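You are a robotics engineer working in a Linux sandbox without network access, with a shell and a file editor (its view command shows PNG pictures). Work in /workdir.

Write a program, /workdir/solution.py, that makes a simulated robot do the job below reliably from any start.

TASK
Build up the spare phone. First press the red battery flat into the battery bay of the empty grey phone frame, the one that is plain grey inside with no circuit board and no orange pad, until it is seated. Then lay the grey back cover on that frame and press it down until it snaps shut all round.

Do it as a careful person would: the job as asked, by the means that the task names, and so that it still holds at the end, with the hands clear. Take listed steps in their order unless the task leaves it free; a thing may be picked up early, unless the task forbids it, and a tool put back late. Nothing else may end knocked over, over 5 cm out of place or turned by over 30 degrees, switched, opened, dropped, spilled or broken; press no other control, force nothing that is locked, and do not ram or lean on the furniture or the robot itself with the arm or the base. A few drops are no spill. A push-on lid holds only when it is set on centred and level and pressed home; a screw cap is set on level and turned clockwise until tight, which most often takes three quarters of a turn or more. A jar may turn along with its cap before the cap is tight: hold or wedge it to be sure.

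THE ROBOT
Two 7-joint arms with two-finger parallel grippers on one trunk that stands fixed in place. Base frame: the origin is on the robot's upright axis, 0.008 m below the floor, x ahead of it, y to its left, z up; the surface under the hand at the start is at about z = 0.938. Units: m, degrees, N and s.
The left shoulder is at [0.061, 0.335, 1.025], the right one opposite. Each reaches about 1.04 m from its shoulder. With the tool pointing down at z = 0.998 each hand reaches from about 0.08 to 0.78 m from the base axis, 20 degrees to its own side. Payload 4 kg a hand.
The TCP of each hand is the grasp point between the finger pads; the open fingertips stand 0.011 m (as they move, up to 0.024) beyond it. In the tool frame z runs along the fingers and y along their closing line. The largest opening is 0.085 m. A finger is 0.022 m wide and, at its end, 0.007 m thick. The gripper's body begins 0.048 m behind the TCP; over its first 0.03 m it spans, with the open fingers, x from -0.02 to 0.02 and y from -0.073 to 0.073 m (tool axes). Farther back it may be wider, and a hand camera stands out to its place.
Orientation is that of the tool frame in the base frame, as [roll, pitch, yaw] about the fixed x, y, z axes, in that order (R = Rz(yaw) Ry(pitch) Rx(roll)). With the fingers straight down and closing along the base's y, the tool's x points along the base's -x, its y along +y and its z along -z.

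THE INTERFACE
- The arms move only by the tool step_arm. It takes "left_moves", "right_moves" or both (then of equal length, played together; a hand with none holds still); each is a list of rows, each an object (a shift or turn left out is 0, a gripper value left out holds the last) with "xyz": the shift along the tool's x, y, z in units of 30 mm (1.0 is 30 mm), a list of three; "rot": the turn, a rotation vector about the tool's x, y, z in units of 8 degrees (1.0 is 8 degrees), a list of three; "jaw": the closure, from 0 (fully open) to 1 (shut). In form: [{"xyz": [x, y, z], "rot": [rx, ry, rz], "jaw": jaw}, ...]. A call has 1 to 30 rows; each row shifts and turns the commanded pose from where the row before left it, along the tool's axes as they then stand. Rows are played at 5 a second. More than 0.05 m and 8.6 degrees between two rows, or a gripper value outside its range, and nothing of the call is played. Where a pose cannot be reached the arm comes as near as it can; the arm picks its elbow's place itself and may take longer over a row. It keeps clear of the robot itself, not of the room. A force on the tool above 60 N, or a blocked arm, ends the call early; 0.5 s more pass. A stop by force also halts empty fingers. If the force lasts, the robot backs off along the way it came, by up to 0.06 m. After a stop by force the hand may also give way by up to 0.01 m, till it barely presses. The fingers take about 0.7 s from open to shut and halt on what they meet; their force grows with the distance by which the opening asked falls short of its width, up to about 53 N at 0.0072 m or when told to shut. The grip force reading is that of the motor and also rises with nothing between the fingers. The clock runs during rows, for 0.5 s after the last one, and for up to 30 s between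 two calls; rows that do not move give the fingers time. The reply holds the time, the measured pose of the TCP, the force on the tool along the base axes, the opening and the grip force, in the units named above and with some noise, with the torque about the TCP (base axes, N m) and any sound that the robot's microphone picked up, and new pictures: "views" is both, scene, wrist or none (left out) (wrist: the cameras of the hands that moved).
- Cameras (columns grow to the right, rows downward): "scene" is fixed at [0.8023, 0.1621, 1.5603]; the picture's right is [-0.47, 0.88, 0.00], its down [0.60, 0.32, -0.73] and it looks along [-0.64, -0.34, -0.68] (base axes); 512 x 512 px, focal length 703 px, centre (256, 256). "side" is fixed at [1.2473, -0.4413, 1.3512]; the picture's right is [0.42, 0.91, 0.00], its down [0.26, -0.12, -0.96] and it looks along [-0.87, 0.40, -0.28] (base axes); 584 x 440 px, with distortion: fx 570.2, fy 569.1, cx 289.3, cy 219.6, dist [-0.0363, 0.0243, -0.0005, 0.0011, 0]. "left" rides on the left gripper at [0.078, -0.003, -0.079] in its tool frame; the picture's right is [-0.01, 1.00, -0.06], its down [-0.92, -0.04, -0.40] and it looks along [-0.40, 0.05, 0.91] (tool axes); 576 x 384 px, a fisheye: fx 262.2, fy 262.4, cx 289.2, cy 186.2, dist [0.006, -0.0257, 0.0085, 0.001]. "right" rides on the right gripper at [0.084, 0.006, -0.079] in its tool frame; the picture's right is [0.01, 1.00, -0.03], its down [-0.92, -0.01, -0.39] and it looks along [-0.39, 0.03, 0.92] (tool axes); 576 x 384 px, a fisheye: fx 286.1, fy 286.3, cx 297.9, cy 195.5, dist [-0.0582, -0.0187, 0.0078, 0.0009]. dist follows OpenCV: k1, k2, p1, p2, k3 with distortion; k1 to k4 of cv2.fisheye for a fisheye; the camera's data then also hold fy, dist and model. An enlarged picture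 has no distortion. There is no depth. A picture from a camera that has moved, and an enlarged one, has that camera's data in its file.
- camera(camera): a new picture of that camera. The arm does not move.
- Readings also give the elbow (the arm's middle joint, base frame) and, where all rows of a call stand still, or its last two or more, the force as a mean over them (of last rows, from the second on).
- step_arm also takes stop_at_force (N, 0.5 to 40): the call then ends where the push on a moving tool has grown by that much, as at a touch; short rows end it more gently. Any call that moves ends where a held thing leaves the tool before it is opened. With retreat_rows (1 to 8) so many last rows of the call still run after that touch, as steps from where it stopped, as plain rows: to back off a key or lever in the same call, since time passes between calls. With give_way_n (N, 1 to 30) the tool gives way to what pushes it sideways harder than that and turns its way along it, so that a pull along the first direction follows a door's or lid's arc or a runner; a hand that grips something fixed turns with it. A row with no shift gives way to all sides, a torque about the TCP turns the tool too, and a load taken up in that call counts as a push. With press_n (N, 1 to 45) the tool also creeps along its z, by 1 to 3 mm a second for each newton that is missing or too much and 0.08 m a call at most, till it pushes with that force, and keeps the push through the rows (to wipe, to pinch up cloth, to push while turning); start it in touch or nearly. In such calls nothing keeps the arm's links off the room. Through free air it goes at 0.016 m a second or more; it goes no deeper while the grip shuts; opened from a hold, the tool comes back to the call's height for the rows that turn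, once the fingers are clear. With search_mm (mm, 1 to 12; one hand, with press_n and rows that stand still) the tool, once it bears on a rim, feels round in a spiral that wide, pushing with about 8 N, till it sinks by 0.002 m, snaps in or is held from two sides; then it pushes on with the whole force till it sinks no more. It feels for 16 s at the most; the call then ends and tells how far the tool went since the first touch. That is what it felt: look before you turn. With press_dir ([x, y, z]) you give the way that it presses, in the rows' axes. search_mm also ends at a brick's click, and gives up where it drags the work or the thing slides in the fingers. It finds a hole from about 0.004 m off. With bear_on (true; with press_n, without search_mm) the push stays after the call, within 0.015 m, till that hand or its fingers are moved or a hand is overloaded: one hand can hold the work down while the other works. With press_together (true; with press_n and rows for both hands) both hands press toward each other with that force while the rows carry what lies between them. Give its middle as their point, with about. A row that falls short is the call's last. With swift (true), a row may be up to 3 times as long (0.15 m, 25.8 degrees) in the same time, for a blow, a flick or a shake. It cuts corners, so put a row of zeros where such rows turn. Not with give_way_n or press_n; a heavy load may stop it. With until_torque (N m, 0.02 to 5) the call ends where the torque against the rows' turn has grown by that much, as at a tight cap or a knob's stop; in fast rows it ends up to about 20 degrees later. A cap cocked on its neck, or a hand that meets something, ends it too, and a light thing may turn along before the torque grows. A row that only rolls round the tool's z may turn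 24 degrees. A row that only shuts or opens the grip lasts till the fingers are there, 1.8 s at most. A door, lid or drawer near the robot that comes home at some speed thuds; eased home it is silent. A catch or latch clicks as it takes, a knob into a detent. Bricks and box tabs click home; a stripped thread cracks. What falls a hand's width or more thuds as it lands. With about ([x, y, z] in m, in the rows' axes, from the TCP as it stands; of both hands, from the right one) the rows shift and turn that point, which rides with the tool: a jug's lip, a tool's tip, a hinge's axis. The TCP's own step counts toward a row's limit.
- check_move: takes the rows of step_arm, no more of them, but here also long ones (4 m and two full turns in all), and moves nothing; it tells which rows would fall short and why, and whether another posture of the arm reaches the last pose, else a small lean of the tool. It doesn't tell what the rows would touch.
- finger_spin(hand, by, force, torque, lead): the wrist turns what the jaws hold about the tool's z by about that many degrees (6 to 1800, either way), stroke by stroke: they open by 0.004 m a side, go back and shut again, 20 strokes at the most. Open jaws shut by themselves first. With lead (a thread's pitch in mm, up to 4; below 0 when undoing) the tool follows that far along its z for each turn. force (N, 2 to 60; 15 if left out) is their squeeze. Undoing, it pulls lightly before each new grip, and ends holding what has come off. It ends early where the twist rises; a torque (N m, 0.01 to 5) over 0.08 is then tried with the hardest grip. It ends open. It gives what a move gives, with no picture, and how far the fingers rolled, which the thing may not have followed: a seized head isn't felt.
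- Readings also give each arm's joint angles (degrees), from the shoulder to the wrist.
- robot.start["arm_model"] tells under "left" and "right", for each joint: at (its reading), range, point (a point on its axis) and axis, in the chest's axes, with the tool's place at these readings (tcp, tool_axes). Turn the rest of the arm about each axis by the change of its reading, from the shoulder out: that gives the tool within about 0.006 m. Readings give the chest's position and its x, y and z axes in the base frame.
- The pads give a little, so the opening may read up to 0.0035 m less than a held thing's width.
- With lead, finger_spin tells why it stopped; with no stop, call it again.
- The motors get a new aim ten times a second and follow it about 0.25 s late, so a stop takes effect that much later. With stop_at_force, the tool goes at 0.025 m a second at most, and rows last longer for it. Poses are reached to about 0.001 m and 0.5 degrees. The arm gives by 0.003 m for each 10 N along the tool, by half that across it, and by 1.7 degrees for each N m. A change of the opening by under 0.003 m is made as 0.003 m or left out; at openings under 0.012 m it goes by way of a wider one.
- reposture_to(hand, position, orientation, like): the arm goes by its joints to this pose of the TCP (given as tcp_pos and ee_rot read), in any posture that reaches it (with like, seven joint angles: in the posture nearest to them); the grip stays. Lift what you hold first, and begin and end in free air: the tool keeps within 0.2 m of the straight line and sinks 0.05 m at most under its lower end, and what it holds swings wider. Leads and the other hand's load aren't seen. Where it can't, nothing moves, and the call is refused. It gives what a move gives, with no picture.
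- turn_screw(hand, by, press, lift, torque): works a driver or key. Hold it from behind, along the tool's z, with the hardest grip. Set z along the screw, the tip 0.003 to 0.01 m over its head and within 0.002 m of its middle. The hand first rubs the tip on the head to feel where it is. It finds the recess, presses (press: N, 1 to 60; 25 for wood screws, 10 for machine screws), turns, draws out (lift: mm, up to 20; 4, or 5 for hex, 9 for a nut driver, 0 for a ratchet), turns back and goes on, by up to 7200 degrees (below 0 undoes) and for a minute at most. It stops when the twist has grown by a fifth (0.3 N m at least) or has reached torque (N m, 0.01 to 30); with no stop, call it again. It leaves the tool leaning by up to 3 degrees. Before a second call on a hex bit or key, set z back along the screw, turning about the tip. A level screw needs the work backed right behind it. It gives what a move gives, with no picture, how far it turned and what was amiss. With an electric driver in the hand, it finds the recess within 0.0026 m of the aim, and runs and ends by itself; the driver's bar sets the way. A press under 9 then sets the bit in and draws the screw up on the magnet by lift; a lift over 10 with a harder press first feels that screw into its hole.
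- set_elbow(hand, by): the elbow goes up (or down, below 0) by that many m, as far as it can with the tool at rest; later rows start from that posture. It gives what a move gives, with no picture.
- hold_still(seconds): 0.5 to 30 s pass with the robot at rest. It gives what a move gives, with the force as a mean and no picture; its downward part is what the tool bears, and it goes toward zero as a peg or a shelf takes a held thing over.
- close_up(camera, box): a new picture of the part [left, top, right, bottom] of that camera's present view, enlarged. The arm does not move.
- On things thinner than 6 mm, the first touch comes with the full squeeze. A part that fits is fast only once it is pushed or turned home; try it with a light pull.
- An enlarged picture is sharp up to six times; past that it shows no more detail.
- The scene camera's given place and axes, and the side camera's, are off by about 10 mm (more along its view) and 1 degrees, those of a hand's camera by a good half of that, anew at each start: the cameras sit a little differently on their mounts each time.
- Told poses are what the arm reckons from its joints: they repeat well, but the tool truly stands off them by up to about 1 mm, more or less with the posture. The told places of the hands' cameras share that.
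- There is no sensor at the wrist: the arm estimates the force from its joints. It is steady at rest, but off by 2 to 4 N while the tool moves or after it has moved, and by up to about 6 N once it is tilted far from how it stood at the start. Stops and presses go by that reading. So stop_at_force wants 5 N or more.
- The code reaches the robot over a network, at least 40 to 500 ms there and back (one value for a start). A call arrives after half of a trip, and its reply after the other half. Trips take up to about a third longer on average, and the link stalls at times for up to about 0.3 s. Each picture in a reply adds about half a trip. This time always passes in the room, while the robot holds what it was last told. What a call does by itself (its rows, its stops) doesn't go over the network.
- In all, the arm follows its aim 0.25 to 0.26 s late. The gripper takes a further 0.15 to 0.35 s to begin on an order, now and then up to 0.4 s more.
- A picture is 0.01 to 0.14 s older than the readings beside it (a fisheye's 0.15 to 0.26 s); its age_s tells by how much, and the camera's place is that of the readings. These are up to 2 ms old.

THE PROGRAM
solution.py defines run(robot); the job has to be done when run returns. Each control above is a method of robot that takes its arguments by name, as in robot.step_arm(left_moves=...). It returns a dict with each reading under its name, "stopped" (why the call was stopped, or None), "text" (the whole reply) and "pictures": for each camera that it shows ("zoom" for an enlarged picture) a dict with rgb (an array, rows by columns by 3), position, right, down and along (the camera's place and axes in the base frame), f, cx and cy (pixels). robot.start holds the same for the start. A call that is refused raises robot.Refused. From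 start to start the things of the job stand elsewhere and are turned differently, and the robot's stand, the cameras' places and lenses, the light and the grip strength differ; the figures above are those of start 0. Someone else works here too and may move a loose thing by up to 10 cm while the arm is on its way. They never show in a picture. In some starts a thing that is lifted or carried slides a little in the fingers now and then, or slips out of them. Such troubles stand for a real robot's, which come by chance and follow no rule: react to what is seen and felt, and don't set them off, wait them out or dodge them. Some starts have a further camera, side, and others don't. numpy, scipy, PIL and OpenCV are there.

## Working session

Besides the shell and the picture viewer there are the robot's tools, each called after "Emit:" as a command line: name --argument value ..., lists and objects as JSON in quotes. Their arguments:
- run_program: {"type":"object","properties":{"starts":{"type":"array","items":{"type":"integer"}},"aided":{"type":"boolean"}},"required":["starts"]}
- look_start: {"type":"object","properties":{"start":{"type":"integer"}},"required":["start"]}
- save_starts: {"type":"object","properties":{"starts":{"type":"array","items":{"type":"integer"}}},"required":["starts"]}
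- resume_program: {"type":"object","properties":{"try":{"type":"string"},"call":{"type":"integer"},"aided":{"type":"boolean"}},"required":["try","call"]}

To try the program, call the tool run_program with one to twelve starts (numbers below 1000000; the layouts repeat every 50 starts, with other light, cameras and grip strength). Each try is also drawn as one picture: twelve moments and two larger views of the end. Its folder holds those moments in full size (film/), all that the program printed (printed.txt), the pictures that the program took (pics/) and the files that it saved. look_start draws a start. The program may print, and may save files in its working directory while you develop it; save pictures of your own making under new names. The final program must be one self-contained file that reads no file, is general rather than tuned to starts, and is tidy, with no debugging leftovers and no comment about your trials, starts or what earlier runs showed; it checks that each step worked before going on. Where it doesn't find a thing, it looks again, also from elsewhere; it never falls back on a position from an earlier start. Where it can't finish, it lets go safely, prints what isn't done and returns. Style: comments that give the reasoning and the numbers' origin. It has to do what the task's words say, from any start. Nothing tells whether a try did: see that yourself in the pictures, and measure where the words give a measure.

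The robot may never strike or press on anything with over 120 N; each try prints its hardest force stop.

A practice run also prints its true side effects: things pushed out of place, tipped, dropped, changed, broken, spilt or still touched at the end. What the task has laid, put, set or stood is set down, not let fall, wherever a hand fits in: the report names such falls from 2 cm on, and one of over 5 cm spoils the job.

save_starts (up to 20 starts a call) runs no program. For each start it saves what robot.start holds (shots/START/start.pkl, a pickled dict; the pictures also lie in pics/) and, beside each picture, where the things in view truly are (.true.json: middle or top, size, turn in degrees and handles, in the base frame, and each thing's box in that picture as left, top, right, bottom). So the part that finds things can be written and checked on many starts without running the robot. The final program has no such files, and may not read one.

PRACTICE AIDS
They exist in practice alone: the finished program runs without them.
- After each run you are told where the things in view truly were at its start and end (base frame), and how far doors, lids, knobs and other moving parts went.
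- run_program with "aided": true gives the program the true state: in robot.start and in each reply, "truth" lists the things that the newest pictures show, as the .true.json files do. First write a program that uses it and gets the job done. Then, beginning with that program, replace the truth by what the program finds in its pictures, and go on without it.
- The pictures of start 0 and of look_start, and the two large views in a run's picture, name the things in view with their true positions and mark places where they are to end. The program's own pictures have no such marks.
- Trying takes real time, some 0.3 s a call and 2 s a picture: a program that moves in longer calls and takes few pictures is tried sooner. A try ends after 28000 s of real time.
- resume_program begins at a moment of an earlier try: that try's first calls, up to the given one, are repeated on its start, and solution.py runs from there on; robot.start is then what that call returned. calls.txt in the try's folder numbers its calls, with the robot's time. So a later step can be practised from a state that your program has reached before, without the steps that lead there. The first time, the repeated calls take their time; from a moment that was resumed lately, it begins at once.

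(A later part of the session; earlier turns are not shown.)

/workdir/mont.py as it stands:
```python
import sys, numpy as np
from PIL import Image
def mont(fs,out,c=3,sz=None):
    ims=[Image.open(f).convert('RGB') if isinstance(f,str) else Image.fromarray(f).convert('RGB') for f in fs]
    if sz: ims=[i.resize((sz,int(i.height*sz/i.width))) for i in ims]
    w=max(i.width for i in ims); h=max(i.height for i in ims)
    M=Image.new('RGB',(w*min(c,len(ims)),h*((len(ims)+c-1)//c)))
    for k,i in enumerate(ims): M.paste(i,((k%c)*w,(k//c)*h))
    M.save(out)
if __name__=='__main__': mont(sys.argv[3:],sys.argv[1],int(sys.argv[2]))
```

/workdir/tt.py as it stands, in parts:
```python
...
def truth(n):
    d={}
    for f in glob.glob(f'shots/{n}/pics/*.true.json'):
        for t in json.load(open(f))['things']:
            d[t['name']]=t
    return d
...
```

```bash
cd /workdir && cat lib0.py && cat off.py && cat tt.py && cat t3.py && cat ba1.py && ls runs runs/004_start0 runs/006_start0
```

```text
import numpy as np, cv2, pickle
from scipy.spatial.transform import Rotation as Rot
def down(yaw):
    return Rot.from_euler('xyz',[180,0,yaw],degrees=True).as_matrix()
class R:
    def __init__(s,robot):
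        s.r=robot; s.last=robot.start; s.log=[]
        s.cmd={h:s.pose(h) for h in ('left','right')}
    def pose(s,h,rep=None):
        rep=rep or s.last
        return np.array(rep[h+'_tcp_pos'],float), Rot.from_euler('xyz',rep[h+'_ee_rot'],degrees=True).as_matrix()
    def rows(s,h,p,Rm,jaw=None,step=0.03,astep=8,frm=None):
        p0,R0=frm or s.pose(h)
        p=np.array(p,float)
        rv=Rot.from_matrix(R0.T@Rm).as_rotvec()
        n=max(1,int(np.ceil(np.linalg.norm(p-p0)/step)),int(np.ceil(np.degrees(np.linalg.norm(rv))/astep)))
        out=[];Rc=R0
        for i in range(n):
            row={'xyz':list(map(float,Rc.T@(p-p0)/n/0.03)),'rot':list(map(float,np.degrees(rv)/n/8))}
            if jaw is not None: row['jaw']=jaw
            out.append(row); Rc=Rc@Rot.from_rotvec(rv/n).as_matrix()
        return out
    def step(s,h,rows,**k):
        s.last=s.r.step_arm(**{h+'_moves':rows},**k); return s.last
    def go(s,h,p,Rm,jaw=None,step=0.03,**k):
        rows=s.rows(h,p,Rm,jaw,step)
        for i in range(0,len(rows),30):
            s.step(h,rows[i:i+30],**k)
        s.show(h,'go %s'%np.round(p,4))
        return s.last
    def show(s,h,t=''):
        l=s.last
        print(t,'| t',l['t'],l[h+'_tcp_pos'],l[h+'_ee_rot'],'F',l[h+'_ft_force'],'w',l[h+'_gripper_width'],l[h+'_gripper_force'],l[h+'_joint angles'],l['stopped'],[ (k,v) for k,v in l.items() if 'sound' in k or 'hear' in k])
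    def pic(s,cam,tag):
        rep=s.r.camera(camera=cam); s.log.append((tag,rep,dict((k,v) for k,v in s.last.items() if k!='pictures'))); return rep['pictures'][cam]
    def zoom(s,cam,box,tag):
        rep=s.r.close_up(camera=cam,box=[int(b) for b in np.clip(box,0,list(s.r.start["pictures"][cam]["rgb"].shape[1::-1])*2)]); s.log.append((tag,rep,dict((k,v) for k,v in s.last.items() if k!='pictures'))); return rep['pictures']['zoom']
    def save(s):
        pickle.dump(s.log,open('log.pkl','wb'))
def project(pic,P):
    P=np.atleast_2d(P)-pic['position']
    c=np.stack([P@pic['right'],P@pic['down'],P@pic['along']],1)
    if pic.get('model')=='fisheye':
        r=np.hypot(c[:,0],c[:,1]); th=np.arctan2(r,c[:,2]); k=pic['dist']
        td=th*(1+k[0]*th**2+k[1]*th**4+k[2]*th**6+k[3]*th**8)
        xy=c[:,:2]*(td/np.maximum(r,1e-12))[:,None]
    else: xy=c[:,:2]/c[:,2:]
    return xy*[pic['f'],pic.get('fy',pic['f'])]+[pic['cx'],pic['cy']]
STD=('left_','right_','chest','t:','left joints','right joints')
def extra(rep):
    return [l for l in rep['text'].split('\n') if not l.startswith(STD)]
def _show(s,h,t=''):
    l=s.last
    print(t,'| t',l['t'],l[h+'_tcp_pos'],l[h+'_ee_rot'],'F',l[h+'_ft_force'],'T',l[h+'_torque'],'w',l[h+'_gripper_width'],l[h+'_gripper_force'],l['stopped'],extra(l))
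R.show=_show
def tr(r,names=('spare phone frame','red phone battery','grey back cover')):
    rep=r.r.camera(camera='scene')
    for t in rep['truth']:
        if t['name'] in names: print('    ',t['name'],t['centre'],t['yaw'],t['tilt'],t['foot_top_z'])
def _step(s,h,rows,**k):
    p,Rm=s.cmd[h]; p0=p
    for row in rows:
        p=p+Rm@np.array(row.get('xyz',[0,0,0]))*0.03; Rm=Rm@Rot.from_rotvec(np.radians(np.array(row.get('rot',[0,0,0]))*8.)).as_matrix()
    s.last=s.r.step_arm(**{h+'_moves':rows},**k)
    if s.last['stopped'] or 'press_n' in k:
        p=p0+Rm[:,2]*(Rm[:,2]@(s.pose(h)[0]-p0))
    s.cmd[h]=(p,Rm); return s.last
def _go(s,h,p,Rm,jaw=None,step=0.03,**k):
    rows=s.rows(h,p,Rm,jaw,step,frm=s.cmd[h])+[{}]*2
    for i in range(0,len(rows),30): s.step(h,rows[i:i+30],**k)
    s.show(h,'go %s'%np.round(p,4))
def _show(s,h,t=''):
    l=s.last
    print(t,'| t',l['t'],l[h+'_tcp_pos'],l[h+'_ee_rot'],'F',l[h+'_ft_force'],'T',l[h+'_torque'],'w',l[h+'_gripper_width'],l[h+'_gripper_force'],[e.replace("the force on the tool changed by as much as was asked; the commanded pose now lies on the row's line, as far along as the tool got",'force') for e in extra(l)])
R.step=_step; R.go=_go; R.show=_show
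def _jaw(r,h,w,n=4): r.step(h,[{'jaw':float(np.clip(1-w/0.0852,0,1))}]*n); r.show(h,'jaw %.4f'%w)
def _touch(r,h,d,f=6,s=0.001):
    n=int(d/s); r.step(h,[{'xyz':[0,0,s/0.03]}]*n,stop_at_force=f); r.show(h,'touch')
def _dz(r,h,d,n=1): r.step(h,[{'xyz':[0,0,d/0.03/n]}]*n+[{}]*2); r.show(h,'dz %.4f'%d)
R.jaw=_jaw; R.touch=_touch; R.dz=_dz
def _side(r,c,tag,w=50):
    if 'side' not in r.r.start['pictures']: r.r.start['pictures']['side']=r.pic('side','s')
    uv=project(r.r.start['pictures']['side'],c)[0]
    r.zoom('side',[uv[0]-w,uv[1]-w*.75,uv[0]+w,uv[1]+w*.75],tag)
    for t in r.log[-1][1]['truth']:
        if t['name'] in ('spare phone frame','red phone battery','grey back cover'): print('    ',t['name'],t['centre'],t['yaw'],t['tilt'],t['foot_top_z'])
R.side=_side
import sys; sys.path.insert(0,'src')
from a_vision import *
import pickle
from mont import mont
np.set_printoptions(precision=2,suppress=True,linewidth=170)
class FH:
    def __init__(s,pic,rep,h):
        s.camera_in_tool=inverse(pose_of(rep[h+'_tcp_pos'],Rotation.from_euler('xyz',rep[h+'_ee_rot'],degrees=True).as_matrix()))@camera_pose(pic)
        s.mount=np.eye(4); s.opening=rep[h+'_gripper_width']; s.calibrated=False
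def draw(view,fits,part=None):
    im=np.ascontiguousarray(view.lens['rgb']).copy()
    for part,f in fits:
        pose=f.pose if hasattr(f,'pose') else f
        P=apply(pose,outline(part)[0]+[0,0,part.profile[1][1]]); sh=view.shows(P)
        if hasattr(f,'edges') and len(f.edges.points):
            good=np.abs(misses(f.edges,inverse(view.camera)@pose))*f.edges.weights<0.3e-3
            for uv,g in zip(to_pixels(view.lens,f.edges.rays),good): cv2.circle(im,tuple(int(round(a)) for a in uv),1,(0,255,0) if g else (255,0,255),-1)
            P=P[~sh]; sh=sh[~sh]
        for uv,s in zip(to_pixels(view.lens,apply(inverse(view.camera),P)),sh): cv2.circle(im,tuple(int(round(a)) for a in uv),0 if s else 1,(255,0,0) if s else (0,128,255),-1)
    return im
import pickle, json, glob, sys
def truth(n):
    d={}
    for f in glob.glob(f'shots/{n}/pics/*.true.json'):
        for t in json.load(open(f))['things']:
            d[t['name']]=t
    return d
if __name__=='__main__':
  for n in range(int(sys.argv[1]),int(sys.argv[2])):
    s=pickle.load(open(f'shots/{n}/start.pkl','rb'))
    d=truth(n)
    print(n, list(s['pictures']), s['left_tcp_pos'], s['right_tcp_pos'], s['chest position'])
    print('   ',*[ (k[:5],d[k]['centre'],d[k]['yaw'],d[k]['tilt'],d[k]['size']) for k in ['spare phone frame','grey back cover','red phone battery'] if k in d])
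from off import *
from tt import truth
import time
ims=[]
for n in range(20):
    s=pickle.load(open(f'shots/{n}/start.pkl','rb')); T=truth(n)
    for h in ('left','right'):
        v=View(s['pictures'][h],FH(s['pictures'][h],s,h))
        c=v.camera[:3,3]; t0=time.time()
        a=lying(0.52,c[1],0.931,0)
        ph=find_outlines(v,FRAME,a,0.25,np.arange(0,180,3),0.0025,6)
        b=find_outlines(v,BATTERY,a,0.25,np.arange(0,180,5),0.0025,2)
        def nm(p):
            d={k:np.hypot(*(p[:2,3]-t['centre'][:2])) for k,t in T.items() if k in ('spare phone frame','grey back cover','red phone battery','customer phone','black phone under repair')}
            k=min(d,key=d.get); return k[:5] if d[k]<0.03 else '-'
        print(n,h,' '.join('%s %.2f'%(nm(p),sc) for sc,p in ph),'|',' '.join('%s %.2f'%(nm(p),sc) for sc,p in b),'%.1f'%(time.time()-t0))
from ba0 import *
from scipy.optimize import least_squares
from scipy import ndimage as ndi
res=0.0001
RING=np.array([[sx*0.0342,y] for sx in(-1,1) for y in 0.0604-0.0296*np.arange(5)])
k=np.hypot(*np.mgrid[-18:19,-18:19])*0.1
ker=np.exp(-((k-0.85)/0.25)**2); ker-=ker[k<1.8].mean(); ker[k>=1.8]=0; ker/=np.abs(ker).sum()/2
def rings(pic,c,yaw):
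    o=ortho(pic,c,yaw,res=res).astype(np.float32)
    g=(o[...,0]-o[...,2])/(o.sum(2)/3+20)
    s=cv2.filter2D(g,-1,ker)
    pk=(s==ndi.maximum_filter(s,31))&(s>0.12)
    out=[]
    for i,j in zip(*np.nonzero(pk)):
        di=0.5*(s[i-1,j]-s[i+1,j])/(s[i-1,j]-2*s[i,j]+s[i+1,j]); dj=0.5*(s[i,j-1]-s[i,j+1])/(s[i,j-1]-2*s[i,j]+s[i,j+1])
        if o[i-20:i+21,j-20:j+21].sum(2).min()==0: continue
        out.append([(j+dj)*res-0.05,0.09-(i+di)*res,s[i,j]])
    return np.array(out)
c=np.array([0.42,-0.027,0.943]); a=np.radians(-96); E=np.array([[np.cos(a),np.sin(a),0],[-np.sin(a),np.cos(a),0]])
obs=[]
FV=[p for t,p,s in V if t=='frame']
for n,p in enumerate(FV):
    r=rings(p,c,-96)
    ids=[]
    for q in r:
        d=np.linalg.norm(RING-q[:2],axis=1)
        if d.min()<0.009: obs.append((n,d.argmin(),project(p,c+q[:2]@E)[0])); ids.append((int(d.argmin()),round(q[2],2)))
    print(n,len(r),len(ids),min(i[1] for i in ids))
def corr(p,h,dv=None):
    Q=np.stack([p['right'],p['down'],p['along']],1)
    pos=p['position']+Q@h[:3]; Q=Q@Rot.from_rotvec(h[3:6]).as_matrix()
    return dict(p,position=pos,right=Q[:,0],down=Q[:,1],along=Q[:,2])
def f(x):
    P=x[6:36].reshape(10,3); D=x[36:].reshape(-1,6)
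    cs=[corr(p,x[:6]+D[n//2]) for n,p in enumerate(FV)]
    return np.concatenate([(project(cs[n],P[i])[0]-uv)/0.2 for n,i,uv in obs]+[(D/([0.0002]*3+[0.0005]*3)).ravel()])
x0=np.r_[np.zeros(6),(c+RING@E).ravel(),np.zeros(66)]
s=least_squares(f,x0,x_scale=1e-3,loss='soft_l1')
np.set_printoptions(precision=3,suppress=True,linewidth=150)
x=s.x; print('he',x[:3]*1e3,np.degrees(x[3:6])); print('px',np.std(s.fun[:2*len(obs)])*0.2)
P=x[6:36].reshape(10,3); print((P-c)@np.vstack([E,[0,0,1]]).T*1e3)
print(x[36:].reshape(-1,6)*1e3)
print(np.linalg.norm(P[:5]-P[5:],axis=1)*1e3, np.linalg.norm(np.diff(P,axis=0),axis=1)*1e3)
pickle.dump((x,obs),open('ba1.pkl','wb'))
runs:
002_start0
003_start0
004_start0
005_start0
006_start0
007_start0
008_start0

runs/004_start0:
calls.txt
film
film.png
log.pkl
pics
printed.txt
solution.py

runs/006_start0:
calls.txt
film
film.png
log.pkl
pics
printed.txt
solution.py
```

View /workdir/start0/pics/000_scene.png

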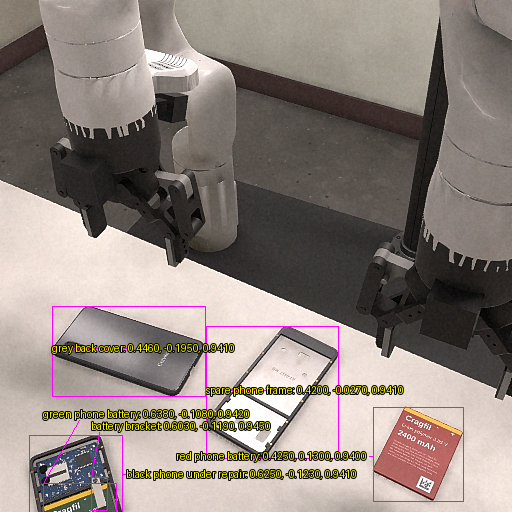

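```bash
cd /workdir && python3 tt.py 0 20 | grep -v "^[0-9]" | cut -c1-260; cat runs/004_start0/solution.py | tail -40; python3 -c "
from tt import truth
for k,v in truth(0).items(): print(k,v['centre'],v['size'],v['yaw'])
"
```

```text
    ('spare', [0.42, -0.027, 0.941], -96.0, 0, [0.072, 0.154, 0.006]) ('grey ', [0.446, -0.195, 0.941], -175.0, 0, [0.076, 0.158, 0.007]) ('red p', [0.425, 0.13, 0.94], 87.0, 0, [0.061, 0.082, 0.004])
    ('spare', [0.445, 0.022, 0.926], 81.0, 0, [0.072, 0.154, 0.006]) ('grey ', [0.514, -0.159, 0.927], -169.0, 0, [0.076, 0.158, 0.007]) ('red p', [0.489, 0.141, 0.925], 107.0, 0, [0.061, 0.082, 0.004])
    ('spare', [0.488, -0.079, 0.93], 113.0, 0, [0.072, 0.154, 0.006]) ('grey ', [0.527, -0.242, 0.931], -165.0, 0, [0.076, 0.158, 0.007]) ('red p', [0.532, 0.081, 0.929], 85.0, 0, [0.061, 0.082, 0.004])
    ('spare', [0.545, 0.176, 0.935], 15.0, 0, [0.072, 0.154, 0.006]) ('grey ', [0.475, -0.122, 0.936], -165.0, 0, [0.076, 0.158, 0.007]) ('red p', [0.442, 0.198, 0.934], 88.0, 0, [0.061, 0.082, 0.004])
    ('spare', [0.404, -0.061, 0.924], 167.0, 0, [0.072, 0.154, 0.006]) ('grey ', [0.488, -0.242, 0.925], -166.0, 0, [0.076, 0.158, 0.007]) ('red p', [0.483, 0.094, 0.923], 80.0, 0, [0.061, 0.082, 0.004])
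    ('spare', [0.511, -0.071, 0.929], 68.0, 0, [0.072, 0.154, 0.006]) ('grey ', [0.508, -0.239, 0.93], -176.0, 0, [0.076, 0.158, 0.007]) ('red p', [0.534, 0.083, 0.928], 91.0, 0, [0.061, 0.082, 0.004])
    ('spare', [0.527, -0.063, 0.928], -96.0, 0, [0.072, 0.154, 0.006]) ('grey ', [0.522, -0.213, 0.929], 168.0, 0, [0.076, 0.158, 0.007]) ('red p', [0.521, 0.106, 0.927], 99.0, 0, [0.061, 0.082, 0.004])
    ('spare', [0.408, -0.032, 0.935], -54.0, 0, [0.072, 0.154, 0.006]) ('grey ', [0.481, -0.228, 0.936], -171.0, 0, [0.076, 0.158, 0.007]) ('red p', [0.448, 0.095, 0.934], 93.0, 0, [0.061, 0.082, 0.004])
    ('spare', [0.553, -0.053, 0.934], -26.0, 0, [0.072, 0.154, 0.006]) ('grey ', [0.477, -0.243, 0.934], -168.0, 0, [0.076, 0.158, 0.007]) ('red p', [0.486, 0.086, 0.933], 77.0, 0, [0.061, 0.082, 0.004])
    ('spare', [0.411, -0.136, 0.929], -172.0, 0, [0.072, 0.154, 0.006]) ('grey ', [0.505, -0.147, 0.93], -169.0, 0, [0.076, 0.158, 0.007]) ('red p', [0.466, 0.169, 0.928], 108.0, 0, [0.061, 0.082, 0.004])
    ('spare', [0.483, -0.019, 0.94], -136.0, 0, [0.072, 0.154, 0.006]) ('grey ', [0.506, -0.233, 0.941], 159.0, 0, [0.076, 0.158, 0.007]) ('red p', [0.492, 0.088, 0.939], 77.0, 0, [0.061, 0.082, 0.004])
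    ('spare', [0.43, 0.071, 0.934], 122.0, 0, [0.072, 0.154, 0.006]) ('grey ', [0.453, -0.108, 0.935], -176.0, 0, [0.076, 0.158, 0.007]) ('red p', [0.415, 0.214, 0.933], 93.0, 0, [0.061, 0.082, 0.004])
    ('spare', [0.572, 0.218, 0.939], -1.0, 0, [0.072, 0.154, 0.006]) ('grey ', [0.551, -0.159, 0.939], 168.0, 0, [0.076, 0.158, 0.007]) ('red p', [0.483, 0.18, 0.938], 108.0, 0, [0.061, 0.082, 0.004])
    ('spare', [0.382, -0.023, 0.925], 19.0, 0, [0.072, 0.154, 0.006]) ('grey ', [0.446, -0.228, 0.926], 177.0, 0, [0.076, 0.158, 0.007]) ('red p', [0.439, 0.094, 0.924], 96.0, 0, [0.061, 0.082, 0.004])
    ('spare', [0.349, -0.016, 0.939], -161.0, 0, [0.072, 0.154, 0.006]) ('grey ', [0.444, -0.216, 0.94], 168.0, 0, [0.076, 0.158, 0.007]) ('red p', [0.414, 0.113, 0.938], 75.0, 0, [0.061, 0.082, 0.004])
    ('spare', [0.494, 0.067, 0.936], -159.0, 0, [0.072, 0.154, 0.006]) ('grey ', [0.483, -0.142, 0.936], 172.0, 0, [0.076, 0.158, 0.007]) ('red p', [0.446, 0.183, 0.935], 109.0, 0, [0.061, 0.082, 0.004])
    ('spare', [0.519, 0.016, 0.925], -169.0, 0, [0.072, 0.154, 0.006]) ('grey ', [0.52, -0.163, 0.926], -161.0, 0, [0.076, 0.158, 0.007]) ('red p', [0.504, 0.172, 0.924], 101.0, 0, [0.061, 0.082, 0.004])
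    ('spare', [0.352, -0.057, 0.943], 174.0, 0, [0.072, 0.154, 0.006]) ('grey ', [0.446, -0.094, 0.944], 176.0, 0, [0.076, 0.158, 0.007]) ('red p', [0.414, 0.219, 0.942], 100.0, 0, [0.061, 0.082, 0.004])
    ('spare', [0.433, 0.09, 0.94], 106.0, 0, [0.072, 0.154, 0.006]) ('grey ', [0.506, -0.108, 0.941], 173.0, 0, [0.076, 0.158, 0.007]) ('red p', [0.438, 0.21, 0.939], 88.0, 0, [0.061, 0.082, 0.004])
    ('spare', [0.485, 0.065, 0.924], -165.0, 0, [0.072, 0.154, 0.006]) ('grey ', [0.496, -0.138, 0.925], -170.0, 0, [0.076, 0.158, 0.007]) ('red p', [0.452, 0.193, 0.923], 78.0, 0, [0.061, 0.082, 0.004])
def run(robot):
    r=R(robot)
    T={t['name']:t for t in robot.start['truth']}
    cam={}
    for h in ('left','right'):
        p,Rm=r.pose(h); pic=robot.start['pictures'][h]
        cam[h]=(Rm.T@(pic['position']-p),Rm.T@np.stack([pic['right'],pic['down'],pic['along']],1),pic)
    def cur(h):
        p,Rm=r.pose(h); t,Q,pic=cam[h]; Q=Rm@Q
        return dict(pic,position=p+Rm@t,right=Q[:,0],down=Q[:,1],along=Q[:,2])
    def look(h,t,tag,parts=((-1,1),)):
        a=np.radians(t['yaw']); ex=np.array([np.cos(a),np.sin(a),0]); ey=np.array([-np.sin(a),np.cos(a),0])
        for lo,hi in parts:
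            P=[np.array(t['centre'])+ex*i*(t['size'][0]/2+0.01)+ey*j*(t['size'][1]/2+0.01) for i in(-1,0,1) for j in (lo,(lo+hi)/2,hi)]
            uv=project(cur(h),np.array(P))
            r.zoom(h,[*uv.min(0),*uv.max(0)],tag)
    def settle(h):
        r.last=robot.hold_still(seconds=1.0); r.show(h,'  settled')
    fr=T['spare phone frame']; c=np.array(fr['centre'])
    r.go('right',[0.40,-0.33,1.12],down(180))
    for yaw,dx,dy,dz,tilt in [(180,0.02,0,0.06,(0,0)),(180,0.08,0,0.04,(0,0)),(180,0.04,0.04,0.08,(20,0)),(180,0.04,-0.04,0.08,(-20,0)),(180,0.02,0,0.06,(0,-22)),(180,0.02,0,0.08,(0,15)),(270,0.04,0,0.06,(0,0)),(270,0.0,0,0.04,(0,0)),(350,0.04,0,0.06,(0,0)),(350,0.04,0,0.14,(0,0)),(430,0.03,0,0.05,(0,0))]:
        Rm=down(yaw)
        r.go('left',c+Rm@[-dx,dy,-dz],Rm@Rot.from_rotvec(np.radians([*tilt,0])).as_matrix()); settle('left')
        look('left',fr,'frame',((-1,0.1),(-0.1,1)))
    b=T['red phone battery']; c=np.array(b['centre'])
    for yaw,dx,dy,dz in [(430,0.02,0,0.04),(350,0.02,0,0.04),(270,0.02,0,0.04),(180,0.02,0,0.04),(180,0.08,0,0.04),(180,-0.02,0,0.04),(180,0.0,0,0.12)]:
        Rm=down(yaw)
        r.go('left',c+Rm@[-dx,dy,-dz],Rm); settle('left')
        look('left',b,'bat')
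    b=T['grey back cover']; c=np.array(b['centre'])
    r.go('right',[0.35,-0.48,1.14],down(180))
    for yaw,dx,dy,dz in [(180,0.02,0,0.05),(180,-0.03,0,0.04),(270,0.02,0,0.05),(270,0.08,0,0.05),(350,0.02,0,0.05),(350,0.08,0,0.05)]:
        Rm=down(yaw)
        r.go('left',c+Rm@[-dx,dy,-dz],Rm); settle('left')
        look('left',b,'cov',((-1,0.1),(-0.1,1)))
    r.go('left',[0.42,0.0,1.0],down(270)); settle('left')
    for d in [0.2,0.2,0.2,0.2,-0.2,-0.2,-0.2,-0.2,1,-1,0,0]:
        r.step('left',[{'xyz':[d/30,d/30,0],'rot':[0,0,d/8]}]); r.show('left','small %s'%d)
    settle('left');settle('left')
    r.save()
spare phone frame [0.42, -0.027, 0.941] [0.072, 0.154, 0.006] -96.0
grey back cover [0.446, -0.195, 0.941] [0.076, 0.158, 0.007] -175.0
red phone battery [0.425, 0.13, 0.94] [0.061, 0.082, 0.004] 87.0
scrap shield can [0.617, 0.069, 0.946] [0.012, 0.01, 0.003] -14.0
steel scrap dish [0.606, 0.071, 0.947] [0.07, 0.068, 0.019] 106.0Traceback (most recent call last):
  File "<string>", line 3, in <module>
    for k,v in truth(0).items(): print(k,v['centre'],v['size'],v['yaw'])
                                                     ~^^^^^^^^
KeyError: 'size'
```

```bash
cd /workdir && python3 -c "
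from tt import truth
for n in (0,3,9,12,14):
  print(n)
  for k,v in truth(n).items(): print('  ',k,v.get('centre'),v.get('size'),v.get('yaw'))
"
```

```text
0
   spare phone frame [0.42, -0.027, 0.941] [0.072, 0.154, 0.006] -96.0
   grey back cover [0.446, -0.195, 0.941] [0.076, 0.158, 0.007] -175.0
   red phone battery [0.425, 0.13, 0.94] [0.061, 0.082, 0.004] 87.0
   scrap shield can [0.617, 0.069, 0.946] [0.012, 0.01, 0.003] -14.0
   steel scrap dish [0.606, 0.071, 0.947] [0.07, 0.068, 0.019] 106.0
   battery bracket [0.603, -0.119, 0.945] None None
   black phone under repair [0.625, -0.123, 0.941] [0.072, 0.154, 0.007] 139.0
   corroded green board [0.62, 0.233, 0.939] [0.056, 0.085, 0.003] -174.0
   green phone battery [0.638, -0.108, 0.942] [0.061, 0.082, 0.004] 139.0
   cleaner start button [0.705, 0.197, 1.011] None None
   phone power key [0.57, -0.377, 0.941] None None
   black back cover [0.609, -0.361, 0.942] [0.076, 0.158, 0.007] 173.0
   hot plate dial [0.706, 0.025, 0.996] None None
   customer phone [0.609, -0.361, 0.941] [0.072, 0.154, 0.006] 173.0
3
   spare phone frame [0.545, 0.176, 0.935] [0.072, 0.154, 0.006] 15.0
   grey back cover [0.475, -0.122, 0.936] [0.076, 0.158, 0.007] -165.0
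   red phone battery [0.442, 0.198, 0.934] [0.061, 0.082, 0.004] 88.0
   battery bracket [0.647, -0.009, 0.939] None None
   black phone under repair [0.669, -0.015, 0.936] [0.072, 0.154, 0.007] 135.0
   green phone battery [0.683, 0.0, 0.936] [0.061, 0.082, 0.004] 135.0
   black back cover [0.671, -0.245, 0.936] [0.076, 0.158, 0.007] 171.0
   customer phone [0.671, -0.245, 0.935] [0.072, 0.154, 0.006] 171.0
   scrap shield can [0.647, 0.204, 0.94] [0.012, 0.01, 0.003] -22.0
   steel scrap dish [0.637, 0.208, 0.942] [0.07, 0.068, 0.019] 98.0
   corroded green board [0.619, 0.345, 0.933] [0.056, 0.085, 0.003] 176.0
   black spudger [0.767, -0.044, 0.934] [0.007, 0.145, 0.005] 145.0
   hot plate dial [0.73, 0.141, 0.99] None None
   cleaner start button [0.711, 0.312, 1.005] None None
9
   spare phone frame [0.411, -0.136, 0.929] [0.072, 0.154, 0.006] -172.0
   grey back cover [0.505, -0.147, 0.93] [0.076, 0.158, 0.007] -169.0
   red phone battery [0.466, 0.169, 0.928] [0.061, 0.082, 0.004] 108.0
   battery bracket [0.648, -0.056, 0.933] None None
   scrap shield can [0.632, 0.141, 0.935] [0.012, 0.01, 0.003] 54.0
   steel scrap dish [0.626, 0.132, 0.936] [0.07, 0.068, 0.019] 54.0
   black phone under repair [0.67, -0.064, 0.93] [0.072, 0.154, 0.007] 131.0
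   black back cover [0.684, -0.278, 0.93] [0.076, 0.158, 0.007] -167.0
   customer phone [0.684, -0.278, 0.929] [0.072, 0.154, 0.006] -167.0
   green phone battery [0.685, -0.051, 0.93] [0.061, 0.082, 0.004] 131.0
   alcohol dispenser dish [0.701, -0.429, 1.012] None None
   hot plate dial [0.735, 0.111, 0.984] None None
   corroded green board [0.62, 0.319, 0.928] [0.056, 0.085, 0.003] -170.0
   alcohol dispenser [0.701, -0.429, 0.965] [0.058, 0.058, 0.078] 69.0
12
   spare phone frame [0.572, 0.218, 0.939] [0.072, 0.154, 0.006] -1.0
   grey back cover [0.551, -0.159, 0.939] [0.076, 0.158, 0.007] 168.0
   red phone battery [0.483, 0.18, 0.938] [0.061, 0.082, 0.004] 108.0
   battery bracket [0.7, -0.067, 0.943] None None
   green phone battery [0.688, -0.032, 0.94] [0.061, 0.082, 0.004] -127.0
   black phone under repair [0.703, -0.044, 0.939] [0.072, 0.154, 0.007] -127.0
   black back cover [0.739, -0.267, 0.94] [0.076, 0.158, 0.007] -169.0
   customer phone [0.739, -0.267, 0.939] [0.072, 0.154, 0.006] -169.0
   corroded green board [0.654, 0.316, 0.937] [0.056, 0.085, 0.003] -178.0
   scrap shield can [0.682, 0.183, 0.944] [0.012, 0.01, 0.003] -23.0
   steel scrap dish [0.672, 0.187, 0.945] [0.07, 0.068, 0.019] 97.0
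   cleaner start button [0.736, 0.29, 1.009] None None
   alcohol dispenser dish [0.726, -0.438, 1.021] None None
   hot plate dial [0.768, 0.121, 0.994] None None
14
   spare phone frame [0.349, -0.016, 0.939] [0.072, 0.154, 0.006] -161.0
   grey back cover [0.444, -0.216, 0.94] [0.076, 0.158, 0.007] 168.0
   red phone battery [0.414, 0.113, 0.938] [0.061, 0.082, 0.004] 75.0
   battery bracket [0.615, -0.129, 0.943] None None
   scrap shield can [0.587, 0.078, 0.944] [0.012, 0.01, 0.003] -70.0
   black phone under repair [0.634, -0.116, 0.94] [0.072, 0.154, 0.007] -175.0
   steel scrap dish [0.583, 0.088, 0.946] [0.07, 0.068, 0.019] 50.0
   black back cover [0.633, -0.352, 0.94] [0.076, 0.158, 0.007] 171.0
   green phone battery [0.632, -0.096, 0.94] [0.061, 0.082, 0.004] -175.0
   customer phone [0.633, -0.352, 0.939] [0.072, 0.154, 0.006] 171.0
   corroded green board [0.603, 0.247, 0.937] [0.056, 0.085, 0.003] 166.0
   alcohol dispenser dish [0.628, -0.492, 1.022] None None
   cleaner start button [0.69, 0.209, 1.009] None None
   alcohol dispenser [0.628, -0.492, 0.975] [0.058, 0.058, 0.078] 90.0
```

```bash
cd /workdir && python3 mont.py pics/m.png 2 shots/3/pics/*left.png shots/3/pics/*right.png shots/9/pics/*left.png shots/9/pics/*right.png shots/12/pics/*left.png shots/12/pics/*right.png
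```

```text
(no output)
```

View /workdir/pics/m.png

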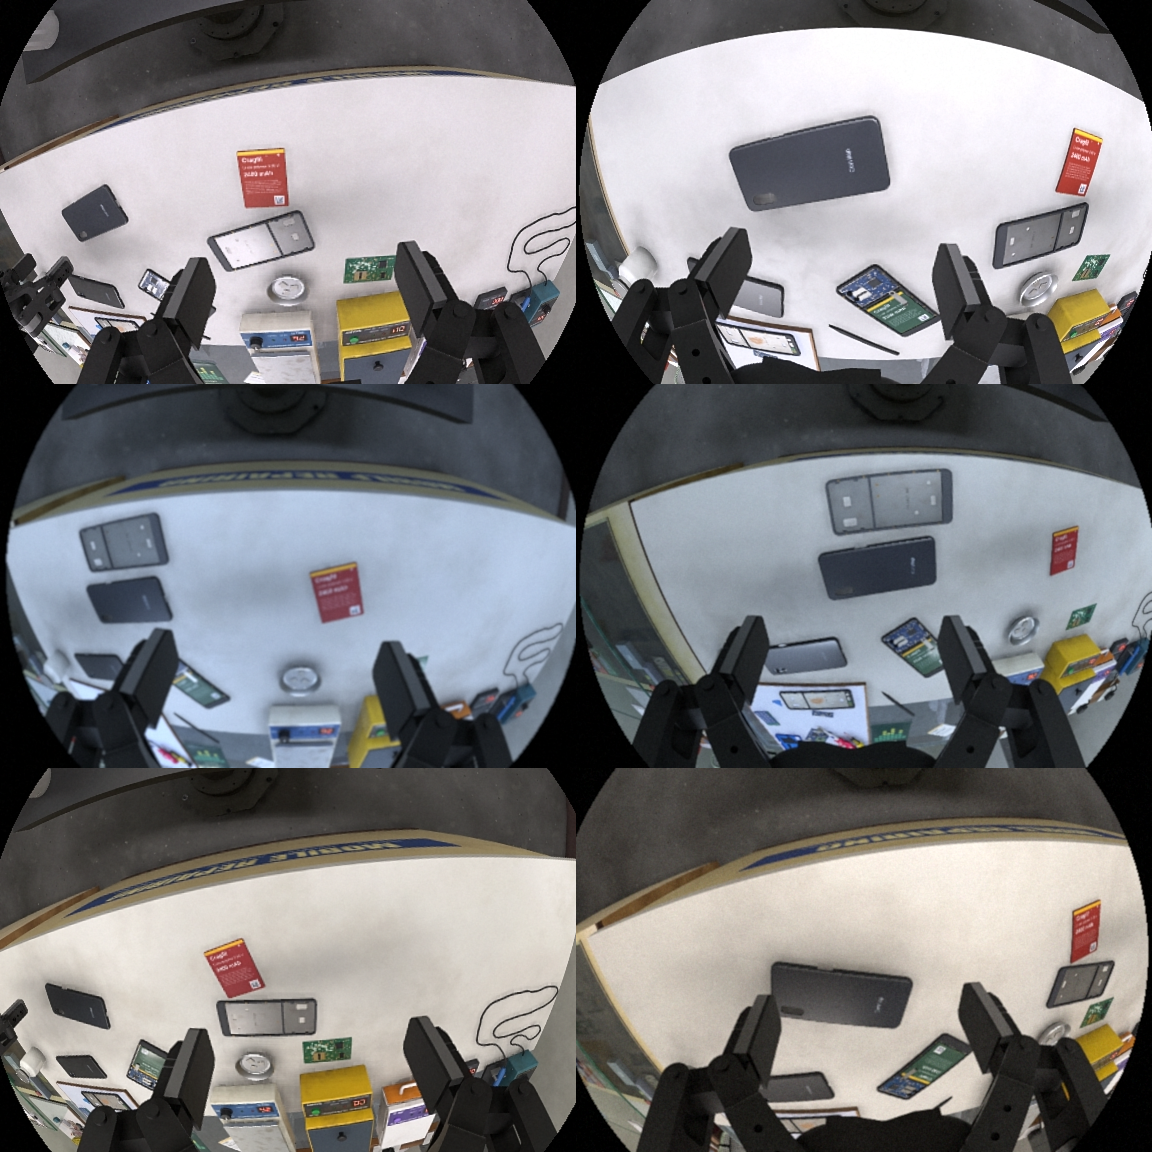

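```bash
cd /workdir && python3 -c "
import pickle,numpy as np
for n in range(20):
    s=pickle.load(open(f'shots/{n}/start.pkl','rb'))
    print(n,s['left_tcp_pos'],s['left_ee_rot'][2],s['left_joint angles'],s['right_tcp_pos'],s['right_ee_rot'][2],s['right_joint angles'][2::2])
s=pickle.load(open(f'shots/0/start.pkl','rb'))
print(s.keys())
for h in ('left','right'):
    m=s['arm_model'][h]; print(m)
"; cat runs/008_start0/printed.txt | cut -c1-220 | head -50
```

```text
0 [0.4395, 0.1341, 1.1009] 179.9 [8.6, 17.7, -26.5, 77.2, 7.8, 86.9, 145.6] [0.4268, -0.1712, 1.1007] 179.9 [-57.6, 16.8, 139.9]
1 [0.4047, 0.218, 1.1729] -180.0 [-6.5, 8.6, -29.6, 75.1, 4.2, 97.4, 157.7] [0.3482, -0.1422, 1.1932] -179.9 [-0.8, 0.0, 147.1]
2 [0.4496, 0.0957, 1.0908] -180.0 [15.2, 21.5, -24.3, 73.6, 8.7, 86.8, 141.6] [0.4071, -0.213, 1.1418] 180.0 [-63.7, 13.7, 147.0]
3 [0.3867, 0.2486, 1.1759] 180.0 [121.5, -16.3, 86.5, 80.9, 16.6, 99.7, 147.7] [0.4539, -0.0732, 1.0957] 179.9 [-16.2, 6.2, 141.9]
4 [0.3606, 0.1068, 1.1714] 180.0 [31.4, 8.8, -6.2, 73.9, 0.9, 97.4, 142.6] [0.3176, -0.2007, 1.1951] 180.0 [0.2, 0.0, 153.5]
5 [0.3608, 0.1062, 1.1458] -180.0 [35.9, 8.3, -0.7, 79.1, 0.1, 92.6, 143.5] [0.4058, -0.2162, 1.1701] -180.0 [-53.4, 10.0, 151.5]
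6 [0.4436, 0.1211, 1.1355] -180.0 [11.8, 18.9, -25.4, 69.1, 8.0, 93.7, 144.5] [0.3099, -0.2131, 1.2185] -180.0 [58.9, 11.7, 138.7]
7 [0.4302, 0.1628, 1.096] -180.0 [-6.9, 17.3, -43.0, 81.6, 11.7, 85.7, 144.3] [0.3841, -0.2534, 1.1905] 179.9 [78.8, 22.8, 140.1]
8 [0.4435, 0.1201, 1.0945] 180.0 [4.6, 20.6, -35.9, 76.2, 12.0, 86.8, 140.6] [0.3307, -0.1786, 1.2189] -179.9 [0.7, 0.0, 151.2]
9 [0.3647, 0.0908, 1.1602] 179.8 [35.3, 10.2, -3.4, 74.2, 0.7, 95.4, 141.6] [0.423, -0.1804, 1.1529] -180.0 [-43.5, 10.3, 147.6]
10 [0.3684, 0.0775, 1.1375] -180.0 [28.3, 12.2, -14.3, 76.3, 3.0, 91.8, 137.8] [0.3789, -0.2599, 1.1299] -179.8 [73.8, 26.2, 134.9]
11 [0.3977, 0.2316, 1.1676] -180.0 [-40.5, 19.8, -82.2, 77.1, 19.9, 99.5, 142.1] [0.441, -0.1295, 1.0948] -180.0 [-31.3, 9.7, 143.3]
12 [0.3746, 0.2664, 1.2047] -180.0 [-53.3, 12.5, -82.2, 73.9, 12.8, 103.9, 154.3] [0.441, -0.1327, 1.0995] 179.8 [-34.2, 10.7, 142.7]
13 [0.44, 0.1338, 1.1092] -180.0 [5.5, 18.4, -31.6, 75.6, 9.5, 88.6, 144.0] [0.3824, -0.2558, 1.1632] 180.0 [75.8, 24.6, 137.1]
14 [0.3527, 0.1293, 1.1803] 180.0 [33.3, 6.0, -1.1, 75.5, 0.1, 98.5, 145.6] [0.4008, -0.2241, 1.1466] -179.9 [-54.4, 8.9, 153.5]
15 [0.4218, 0.1821, 1.123] -179.9 [-2.4, 12.7, -31.9, 79.9, 6.7, 89.1, 151.0] [0.353, -0.1301, 1.1721] -180.0 [-1.6, 0.1, 145.7]
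16 [0.3564, 0.121, 1.1667] 180.0 [29.8, 7.0, -6.1, 76.9, 0.8, 96.1, 144.2] [0.4211, -0.1841, 1.1443] -180.0 [-43.9, 10.0, 148.1]
17 [0.3318, 0.1776, 1.207] 180.0 [35.3, 0.6, 6.3, 76.3, -0.1, 103.1, 151.0] [0.3577, -0.116, 1.1776] 180.0 [-1.6, 0.2, 144.3]
18 [0.3372, 0.1664, 1.19] 180.0 [33.2, 1.6, 3.0, 78.5, -0.1, 99.9, 149.8] [0.3679, -0.0786, 1.1442] 180.0 [-1.7, 0.3, 140.6]
19 [0.4204, 0.1863, 1.1437] 179.9 [-6.0, 13.1, -36.6, 76.3, 7.9, 93.1, 150.6] [0.3615, -0.1035, 1.1653] 180.0 [-2.2, 0.3, 142.9]
dict_keys(['stopped', 'text', 't', 'left_tcp_pos', 'left_ee_rot', 'left_ft_force', 'left_torque', 'left_gripper_width', 'left_gripper_force', 'left_joint angles', 'left_elbow', 'right_tcp_pos', 'right_ee_rot', 'right_ft_force', 'right_torque', 'right_gripper_width', 'right_gripper_force', 'right_joint angles', 'right_elbow', 'chest position', 'chest axes', 'pictures', 'arm_model'])
{'at': [8.64, 17.69, -26.48, 77.2, 7.75, 86.91, 145.64], 'range': [[-175.0, 175.0], [-126.0, 126.0], [-175.0, 175.0], [2.0, 145.0], [-175.0, 175.0], [-117.0, 117.0], [-175.0, 175.0]], 'point': [[0.06, 0.33, -0.1284], [0.0608, 0.3353, 0.0], [0.125, 0.332, 0.2004], [0.1846, 0.3172, 0.4017], [0.3527, 0.1942, 0.3913], [0.4399, 0.1342, 0.3855], [0.4396, 0.134, 0.2181]], 'axis': [[0.0, 0.0, -1.0], [0.1502, 0.9887, 0.0], [0.3004, -0.0457, 0.9527], [0.5544, 0.8211, -0.1355], [0.8234, -0.5649, -0.0542], [0.5657, 0.8246, -0.0008], [-0.0007, -0.0005, -1.0]], 'slides': [False, False, False, False, False, False, False], 'tcp': [0.4395, 0.1339, 0.076], 'tool_axes': [[-1.0, 0.0015, 0.0007], [0.0015, 1.0, -0.0005], [-0.0007, -0.0005, -1.0]]}
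{'at': [-16.71, 20.02, -57.58, 81.53, 16.76, 87.63, 139.91], 'range': [[-175.0, 175.0], [-126.0, 126.0], [-175.0, 175.0], [2.0, 145.0], [-175.0, 175.0], [-117.0, 117.0], [-175.0, 175.0]], 'point': [[0.06, -0.33, -0.1284], [0.0585, -0.3351, 0.0], [0.1256, -0.362, 0.1977], [0.1907, -0.3779, 0.3972], [0.3464, -0.2394, 0.39], [0.4274, -0.1713, 0.3854], [0.4269, -0.1712, 0.218]], 'axis': [[0.0, 0.0, 1.0], [0.2875, 0.9578, 0.0], [-0.3278, 0.0984, -0.9396], [-0.6055, 0.7415, 0.2889], [-0.7655, -0.6419, 0.0432], [-0.6425, 0.7663, 0.0009], [0.002, 0.0005, 1.0]], 'slides': [False, False, False, False, False, False, False], 'tcp': [0.4267, -0.1713, 0.0759], 'tool_axes': [[-1.0, 0.0019, 0.002], [0.0019, 1.0, -0.0005], [-0.002, -0.0005, -1.0]]}
0 0 touch | t 76.3 [0.4198, -0.028, 0.9544] [179.9, 0.0, -6.3] F [1.3, 0.1, 1.0] T [0.04, 0.25, -0.08] w 0.0756 19.8 ['stopped in row 10 (left hand): force']
0 -0.5 touch | t 80.6 [0.4203, -0.0277, 0.9545] [179.9, 0.0, -6.3] F [0.0, -0.4, 1.3] T [0.09, 0.04, -0.2] w 0.0756 20.1 ['stopped in row 12 (left hand): force']
0 -1 touch | t 85.4 [0.4203, -0.0276, 0.9545] [179.8, 0.0, -6.3] F [1.0, -1.8, 2.0] T [0.17, 0.18, -0.07] w 0.0756 20.0 ['stopped in row 14 (left hand): force']
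0 -1.5 touch | t 89.4 [0.4204, -0.0264, 0.9562] [180.0, 0.2, -6.4] F [0.5, 0.9, 1.1] T [-0.11, 0.15, -0.16] w 0.0756 19.7 ['stopped in row 10 (left hand): force']
0 -2 touch | t 94.1 [0.4202, -0.0259, 0.9545] [179.9, -0.3, -6.3] F [-0.4, 1.5, 1.5] T [-0.19, 0.02, -0.14] w 0.0756 19.4 ['stopped in row 14 (left hand): force']
0 0.5 touch | t 97.7 [0.4203, -0.0283, 0.959] [179.9, -0.6, -6.2] F [0.9, -0.3, 2.5] T [0.14, 0.09, -0.13] w 0.0756 19.7 ['stopped in row 8 (left hand): force']
0 1 touch | t 101.3 [0.4209, -0.0294, 0.9589] [179.9, -0.4, -6.1] F [0.5, -0.5, 3.6] T [0.09, 0.06, -0.12] w 0.0756 19.9 ['stopped in row 9 (left hand): force']
-0.5 -0.5 touch | t 105.9 [0.4199, -0.0274, 0.9544] [179.9, -0.3, -6.1] F [-0.1, 0.5, 2.3] T [-0.1, 0.08, -0.08] w 0.0756 20.3 ['stopped in row 13 (left hand): force']
-1 -0.5 touch | t 109.8 [0.4192, -0.0276, 0.9588] [179.9, -0.3, -6.1] F [1.2, 0.0, 0.3] T [0.09, 0.19, -0.17] w 0.0756 19.7 ['stopped in row 9 (left hand): force']
-1.5 -0.5 touch | t 113.2 [0.4192, -0.0277, 0.9581] [179.9, -0.2, -6.1] F [-0.5, 0.3, -0.9] T [0.05, -0.04, -0.17] w 0.0756 19.5 ['stopped in row 7 (left hand): force']
-2 -0.5 touch | t 117.9 [0.4184, -0.0275, 0.9542] [179.8, 0.2, -6.4] F [0.5, -0.9, 3.0] T [0.17, 0.11, -0.1] w 0.0756 20.3 ['stopped in row 14 (left hand): force']
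0.5 -0.5 touch | t 122.3 [0.4209, -0.0275, 0.9543] [179.9, -0.4, -6.4] F [1.4, 1.4, 2.1] T [-0.25, 0.09, -0.03] w 0.0756 19.9 ['stopped in row 12 (left hand): force']
1 -0.5 touch | t 127.0 [0.4216, -0.0281, 0.9544] [179.9, -0.3, -6.4] F [0.7, -0.4, 1.2] T [0.11, 0.08, -0.08] w 0.0756 19.7 ['stopped in row 14 (left hand): force']
1.5 -0.5 touch | t 131.6 [0.4213, -0.0281, 0.9543] [179.9, -0.3, -6.4] F [0.4, 0.5, 0.9] T [-0.01, 0.09, -0.06] w 0.0756 19.9 ['stopped in row 13 (left hand): force']
-0.3 -0.5 touch | t 135.4 [0.4197, -0.0271, 0.9545] [-179.9, 0.1, -6.4] F [1.3, -0.4, 0.5] T [0.13, 0.09, -0.1] w 0.0756 19.8 ['stopped in row 9 (left hand): force']
     spare phone frame [0.42, -0.027, 0.941] -97.0 0 [0.938, 0.943]
     grey back cover [0.42, -0.027, 0.943] -97.0 1 [0.938, 0.948]
     red phone battery [0.4, -0.025, 0.942] -97.0 0 [0.94, 0.943]
jaw 0.0850 | t 137.8 [0.4197, -0.0272, 0.9545] [-179.9, 0.1, -6.3] F [1.4, -0.4, 0.1] T [0.12, 0.11, -0.1] w 0.0852 0.0 []
dz -0.0250 | t 139.5 [0.4201, -0.0277, 0.979] [-179.9, 0.1, -6.3] F [0.1, -0.9, 0.8] T [0.1, 0.05, -0.15] w 0.0852 0.0 []
     spare phone frame [0.42, -0.027, 0.941] -97.0 0 [0.938, 0.943]
     grey back cover [0.42, -0.027, 0.943] -96.0 0 [0.939, 0.946]
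     red phone battery [0.4, -0.025, 0.942] -97.0 0 [0.94, 0.943]
jaw 0.0000 | t 142.7 [0.42, -0.0277, 0.9788] [-179.9, 0.1, -6.3] F [0.2, -0.9, 0.9] T [0.1, 0.05, -0.15] w 0.0 42.7 []
go [ 0.4765 -0.0594  0.978 ] | t 144.4 [0.4773, -0.0596, 0.9777] [-179.9, 0.1, -6.3] F [0.1, -0.3, 1.7] T [0.09, 0.06, -0.26] w 0.0 42.4 []
touch | t 147.9 [0.4774, -0.0598, 0.9691] [-179.9, 0.1, -6.3] F [1.1, 0.4, 2.5] T [-0.02, 0.26, -0.1] w 0.0 43.0 ['stopped in row 14 (left hand): force']
dz 0.0020 | t 149.2 [0.4774, -0.0597, 0.969] [-179.9, 0.1, -6.3] F [0.9, 0.7, 4.6] T [-0.01, 0.3, -0.11] w 0.0 43.0 []
dz 0.0020 | t 150.4 [0.4774, -0.0598, 0.9689] [-180.0, 0.1, -6.3] F [0.4, 1.1, 7.5] T [0.01, 0.33, -0.1] w 0.0 43.5 []
dz 0.0020 | t 151.7 [0.4775, -0.0598, 0.9688] [-180.0, 0.0, -6.3] F [0.0, 1.6, 10.3] T [0.02, 0.35, -0.1] w 0.0 43.1 []
dz 0.0020 | t 153.0 [0.4776, -0.0599, 0.9688] [179.9, 0.0, -6.3] F [-0.4, 2.0, 13.2] T [0.04, 0.36, -0.1] w 0.0 42.8 []
dz 0.0020 | t 154.5 [0.4776, -0.0599, 0.9688] [179.8, -0.2, -6.4] F [0.0, 1.3, 15.5] T [0.01, 0.36, -0.1] w 0.0 42.5 []
dz 0.0020 | t 155.8 [0.4777, -0.06, 0.9687] [179.7, -0.2, -6.4] F [-0.6, 1.9, 18.4] T [0.02, 0.38, -0.1] w 0.0 42.9 []
dz 0.0020 | t 157.1 [0.4777, -0.0601, 0.9687] [179.7, -0.4, -6.4] F [-0.3, 2.9, 21.2] T [0.05, 0.39, -0.13] w 0.0 42.5 []
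dz 0.0020 | t 158.4 [0.4778, -0.0602, 0.9687] [179.7, -0.4, -6.4] F [-1.0, 3.6, 24.1] T [0.07, 0.41, -0.14] w 0.0 43.0 []
dz -0.0260 | t 160.7 [0.4772, -0.0595, 0.9782] [-179.9, 0.1, -6.3] F [0.1, -0.2, 0.7] T [0.11, 0.08, -0.28] w 0.0 42.9 []
     spare phone frame [0.42, -0.027, 0.941] -96.0 0 [0.938, 0.943]
     grey back cover [0.419, -0.027, 0.943] -96.0 0 [0.939, 0.946]
     red phone battery [0.4, -0.024, 0.942] -97.0 0 [0.94, 0.943]
go [ 0.4821 -0.0097  0.978 ] | t 162.5 [0.4829, -0.0098, 0.9776] [-179.9, 0.1, -6.3] F [0.2, -1.1, -0.6] T [0.01, 0.21, -0.13] w 0.0 42.9 []
touch | t 165.8 [0.483, -0.0098, 0.9689] [-179.9, 0.1, -6.3] F [-0.2, 0.2, 0.5] T [-0.2, 0.19, -0.12] w 0.0 43.0 ['stopped in row 13 (left hand): force']
dz 0.0020 | t 167.1 [0.483, -0.0099, 0.9688] [-179.9, 0.0, -6.3] F [-0.5, 0.4, 3.0] T [-0.19, 0.2, -0.11] w 0.0 42.9 []
dz 0.0020 | t 168.3 [0.4831, -0.0099, 0.9687] [-180.0, -0.1, -6.3] F [-1.2, 1.0, 5.9] T [-0.18, 0.19, -0.1] w 0.0 43.0 []
dz 0.0020 | t 169.6 [0.4832, -0.01, 0.9686] [-180.0, -0.2, -6.3] F [-1.8, 1.5, 9.0] T [-0.17, 0.19, -0.09] w 0.0 43.0 []
dz 0.0020 | t 170.9 [0.4831, -0.0101, 0.9685] [179.9, -0.4, -6.3] F [-0.4, 1.0, 11.7] T [-0.16, 0.13, -0.13] w 0.0 42.6 []
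dz 0.0020 | t 172.2 [0.4832, -0.0101, 0.9685] [179.9, -0.5, -6.3] F [-1.2, 1.7, 14.8] T [-0.15, 0.13, -0.15] w 0.0 42.8 []
dz 0.0020 | t 173.5 [0.4832, -0.0102, 0.9684] [179.8, -0.6, -6.4] F [-2.1, 2.4, 17.9] T [-0.14, 0.11, -0.17] w 0.0 43.0 []
dz 0.0020 | t 174.8 [0.4835, -0.0104, 0.9682] [179.8, -0.7, -6.4] F [-2.4, 2.8, 19.4] T [-0.13, 0.11, -0.2] w 0.0 42.3 []
dz 0.0020 | t 176.1 [0.4836, -0.0106, 0.9682] [179.7, -0.8, -6.4] F [-3.2, 3.4, 22.5] T [-0.11, 0.1, -0.2] w 0.0 42.8 []
dz -0.0260 | t 178.3 [0.4825, -0.0099, 0.9787] [-179.9, 0.1, -6.3] F [0.5, -0.3, -0.1] T [-0.14, 0.35, -0.29] w 0.0 42.3 []
     spare phone frame [0.419, -0.027, 0.941] -96.0 0 [0.938, 0.943]
```

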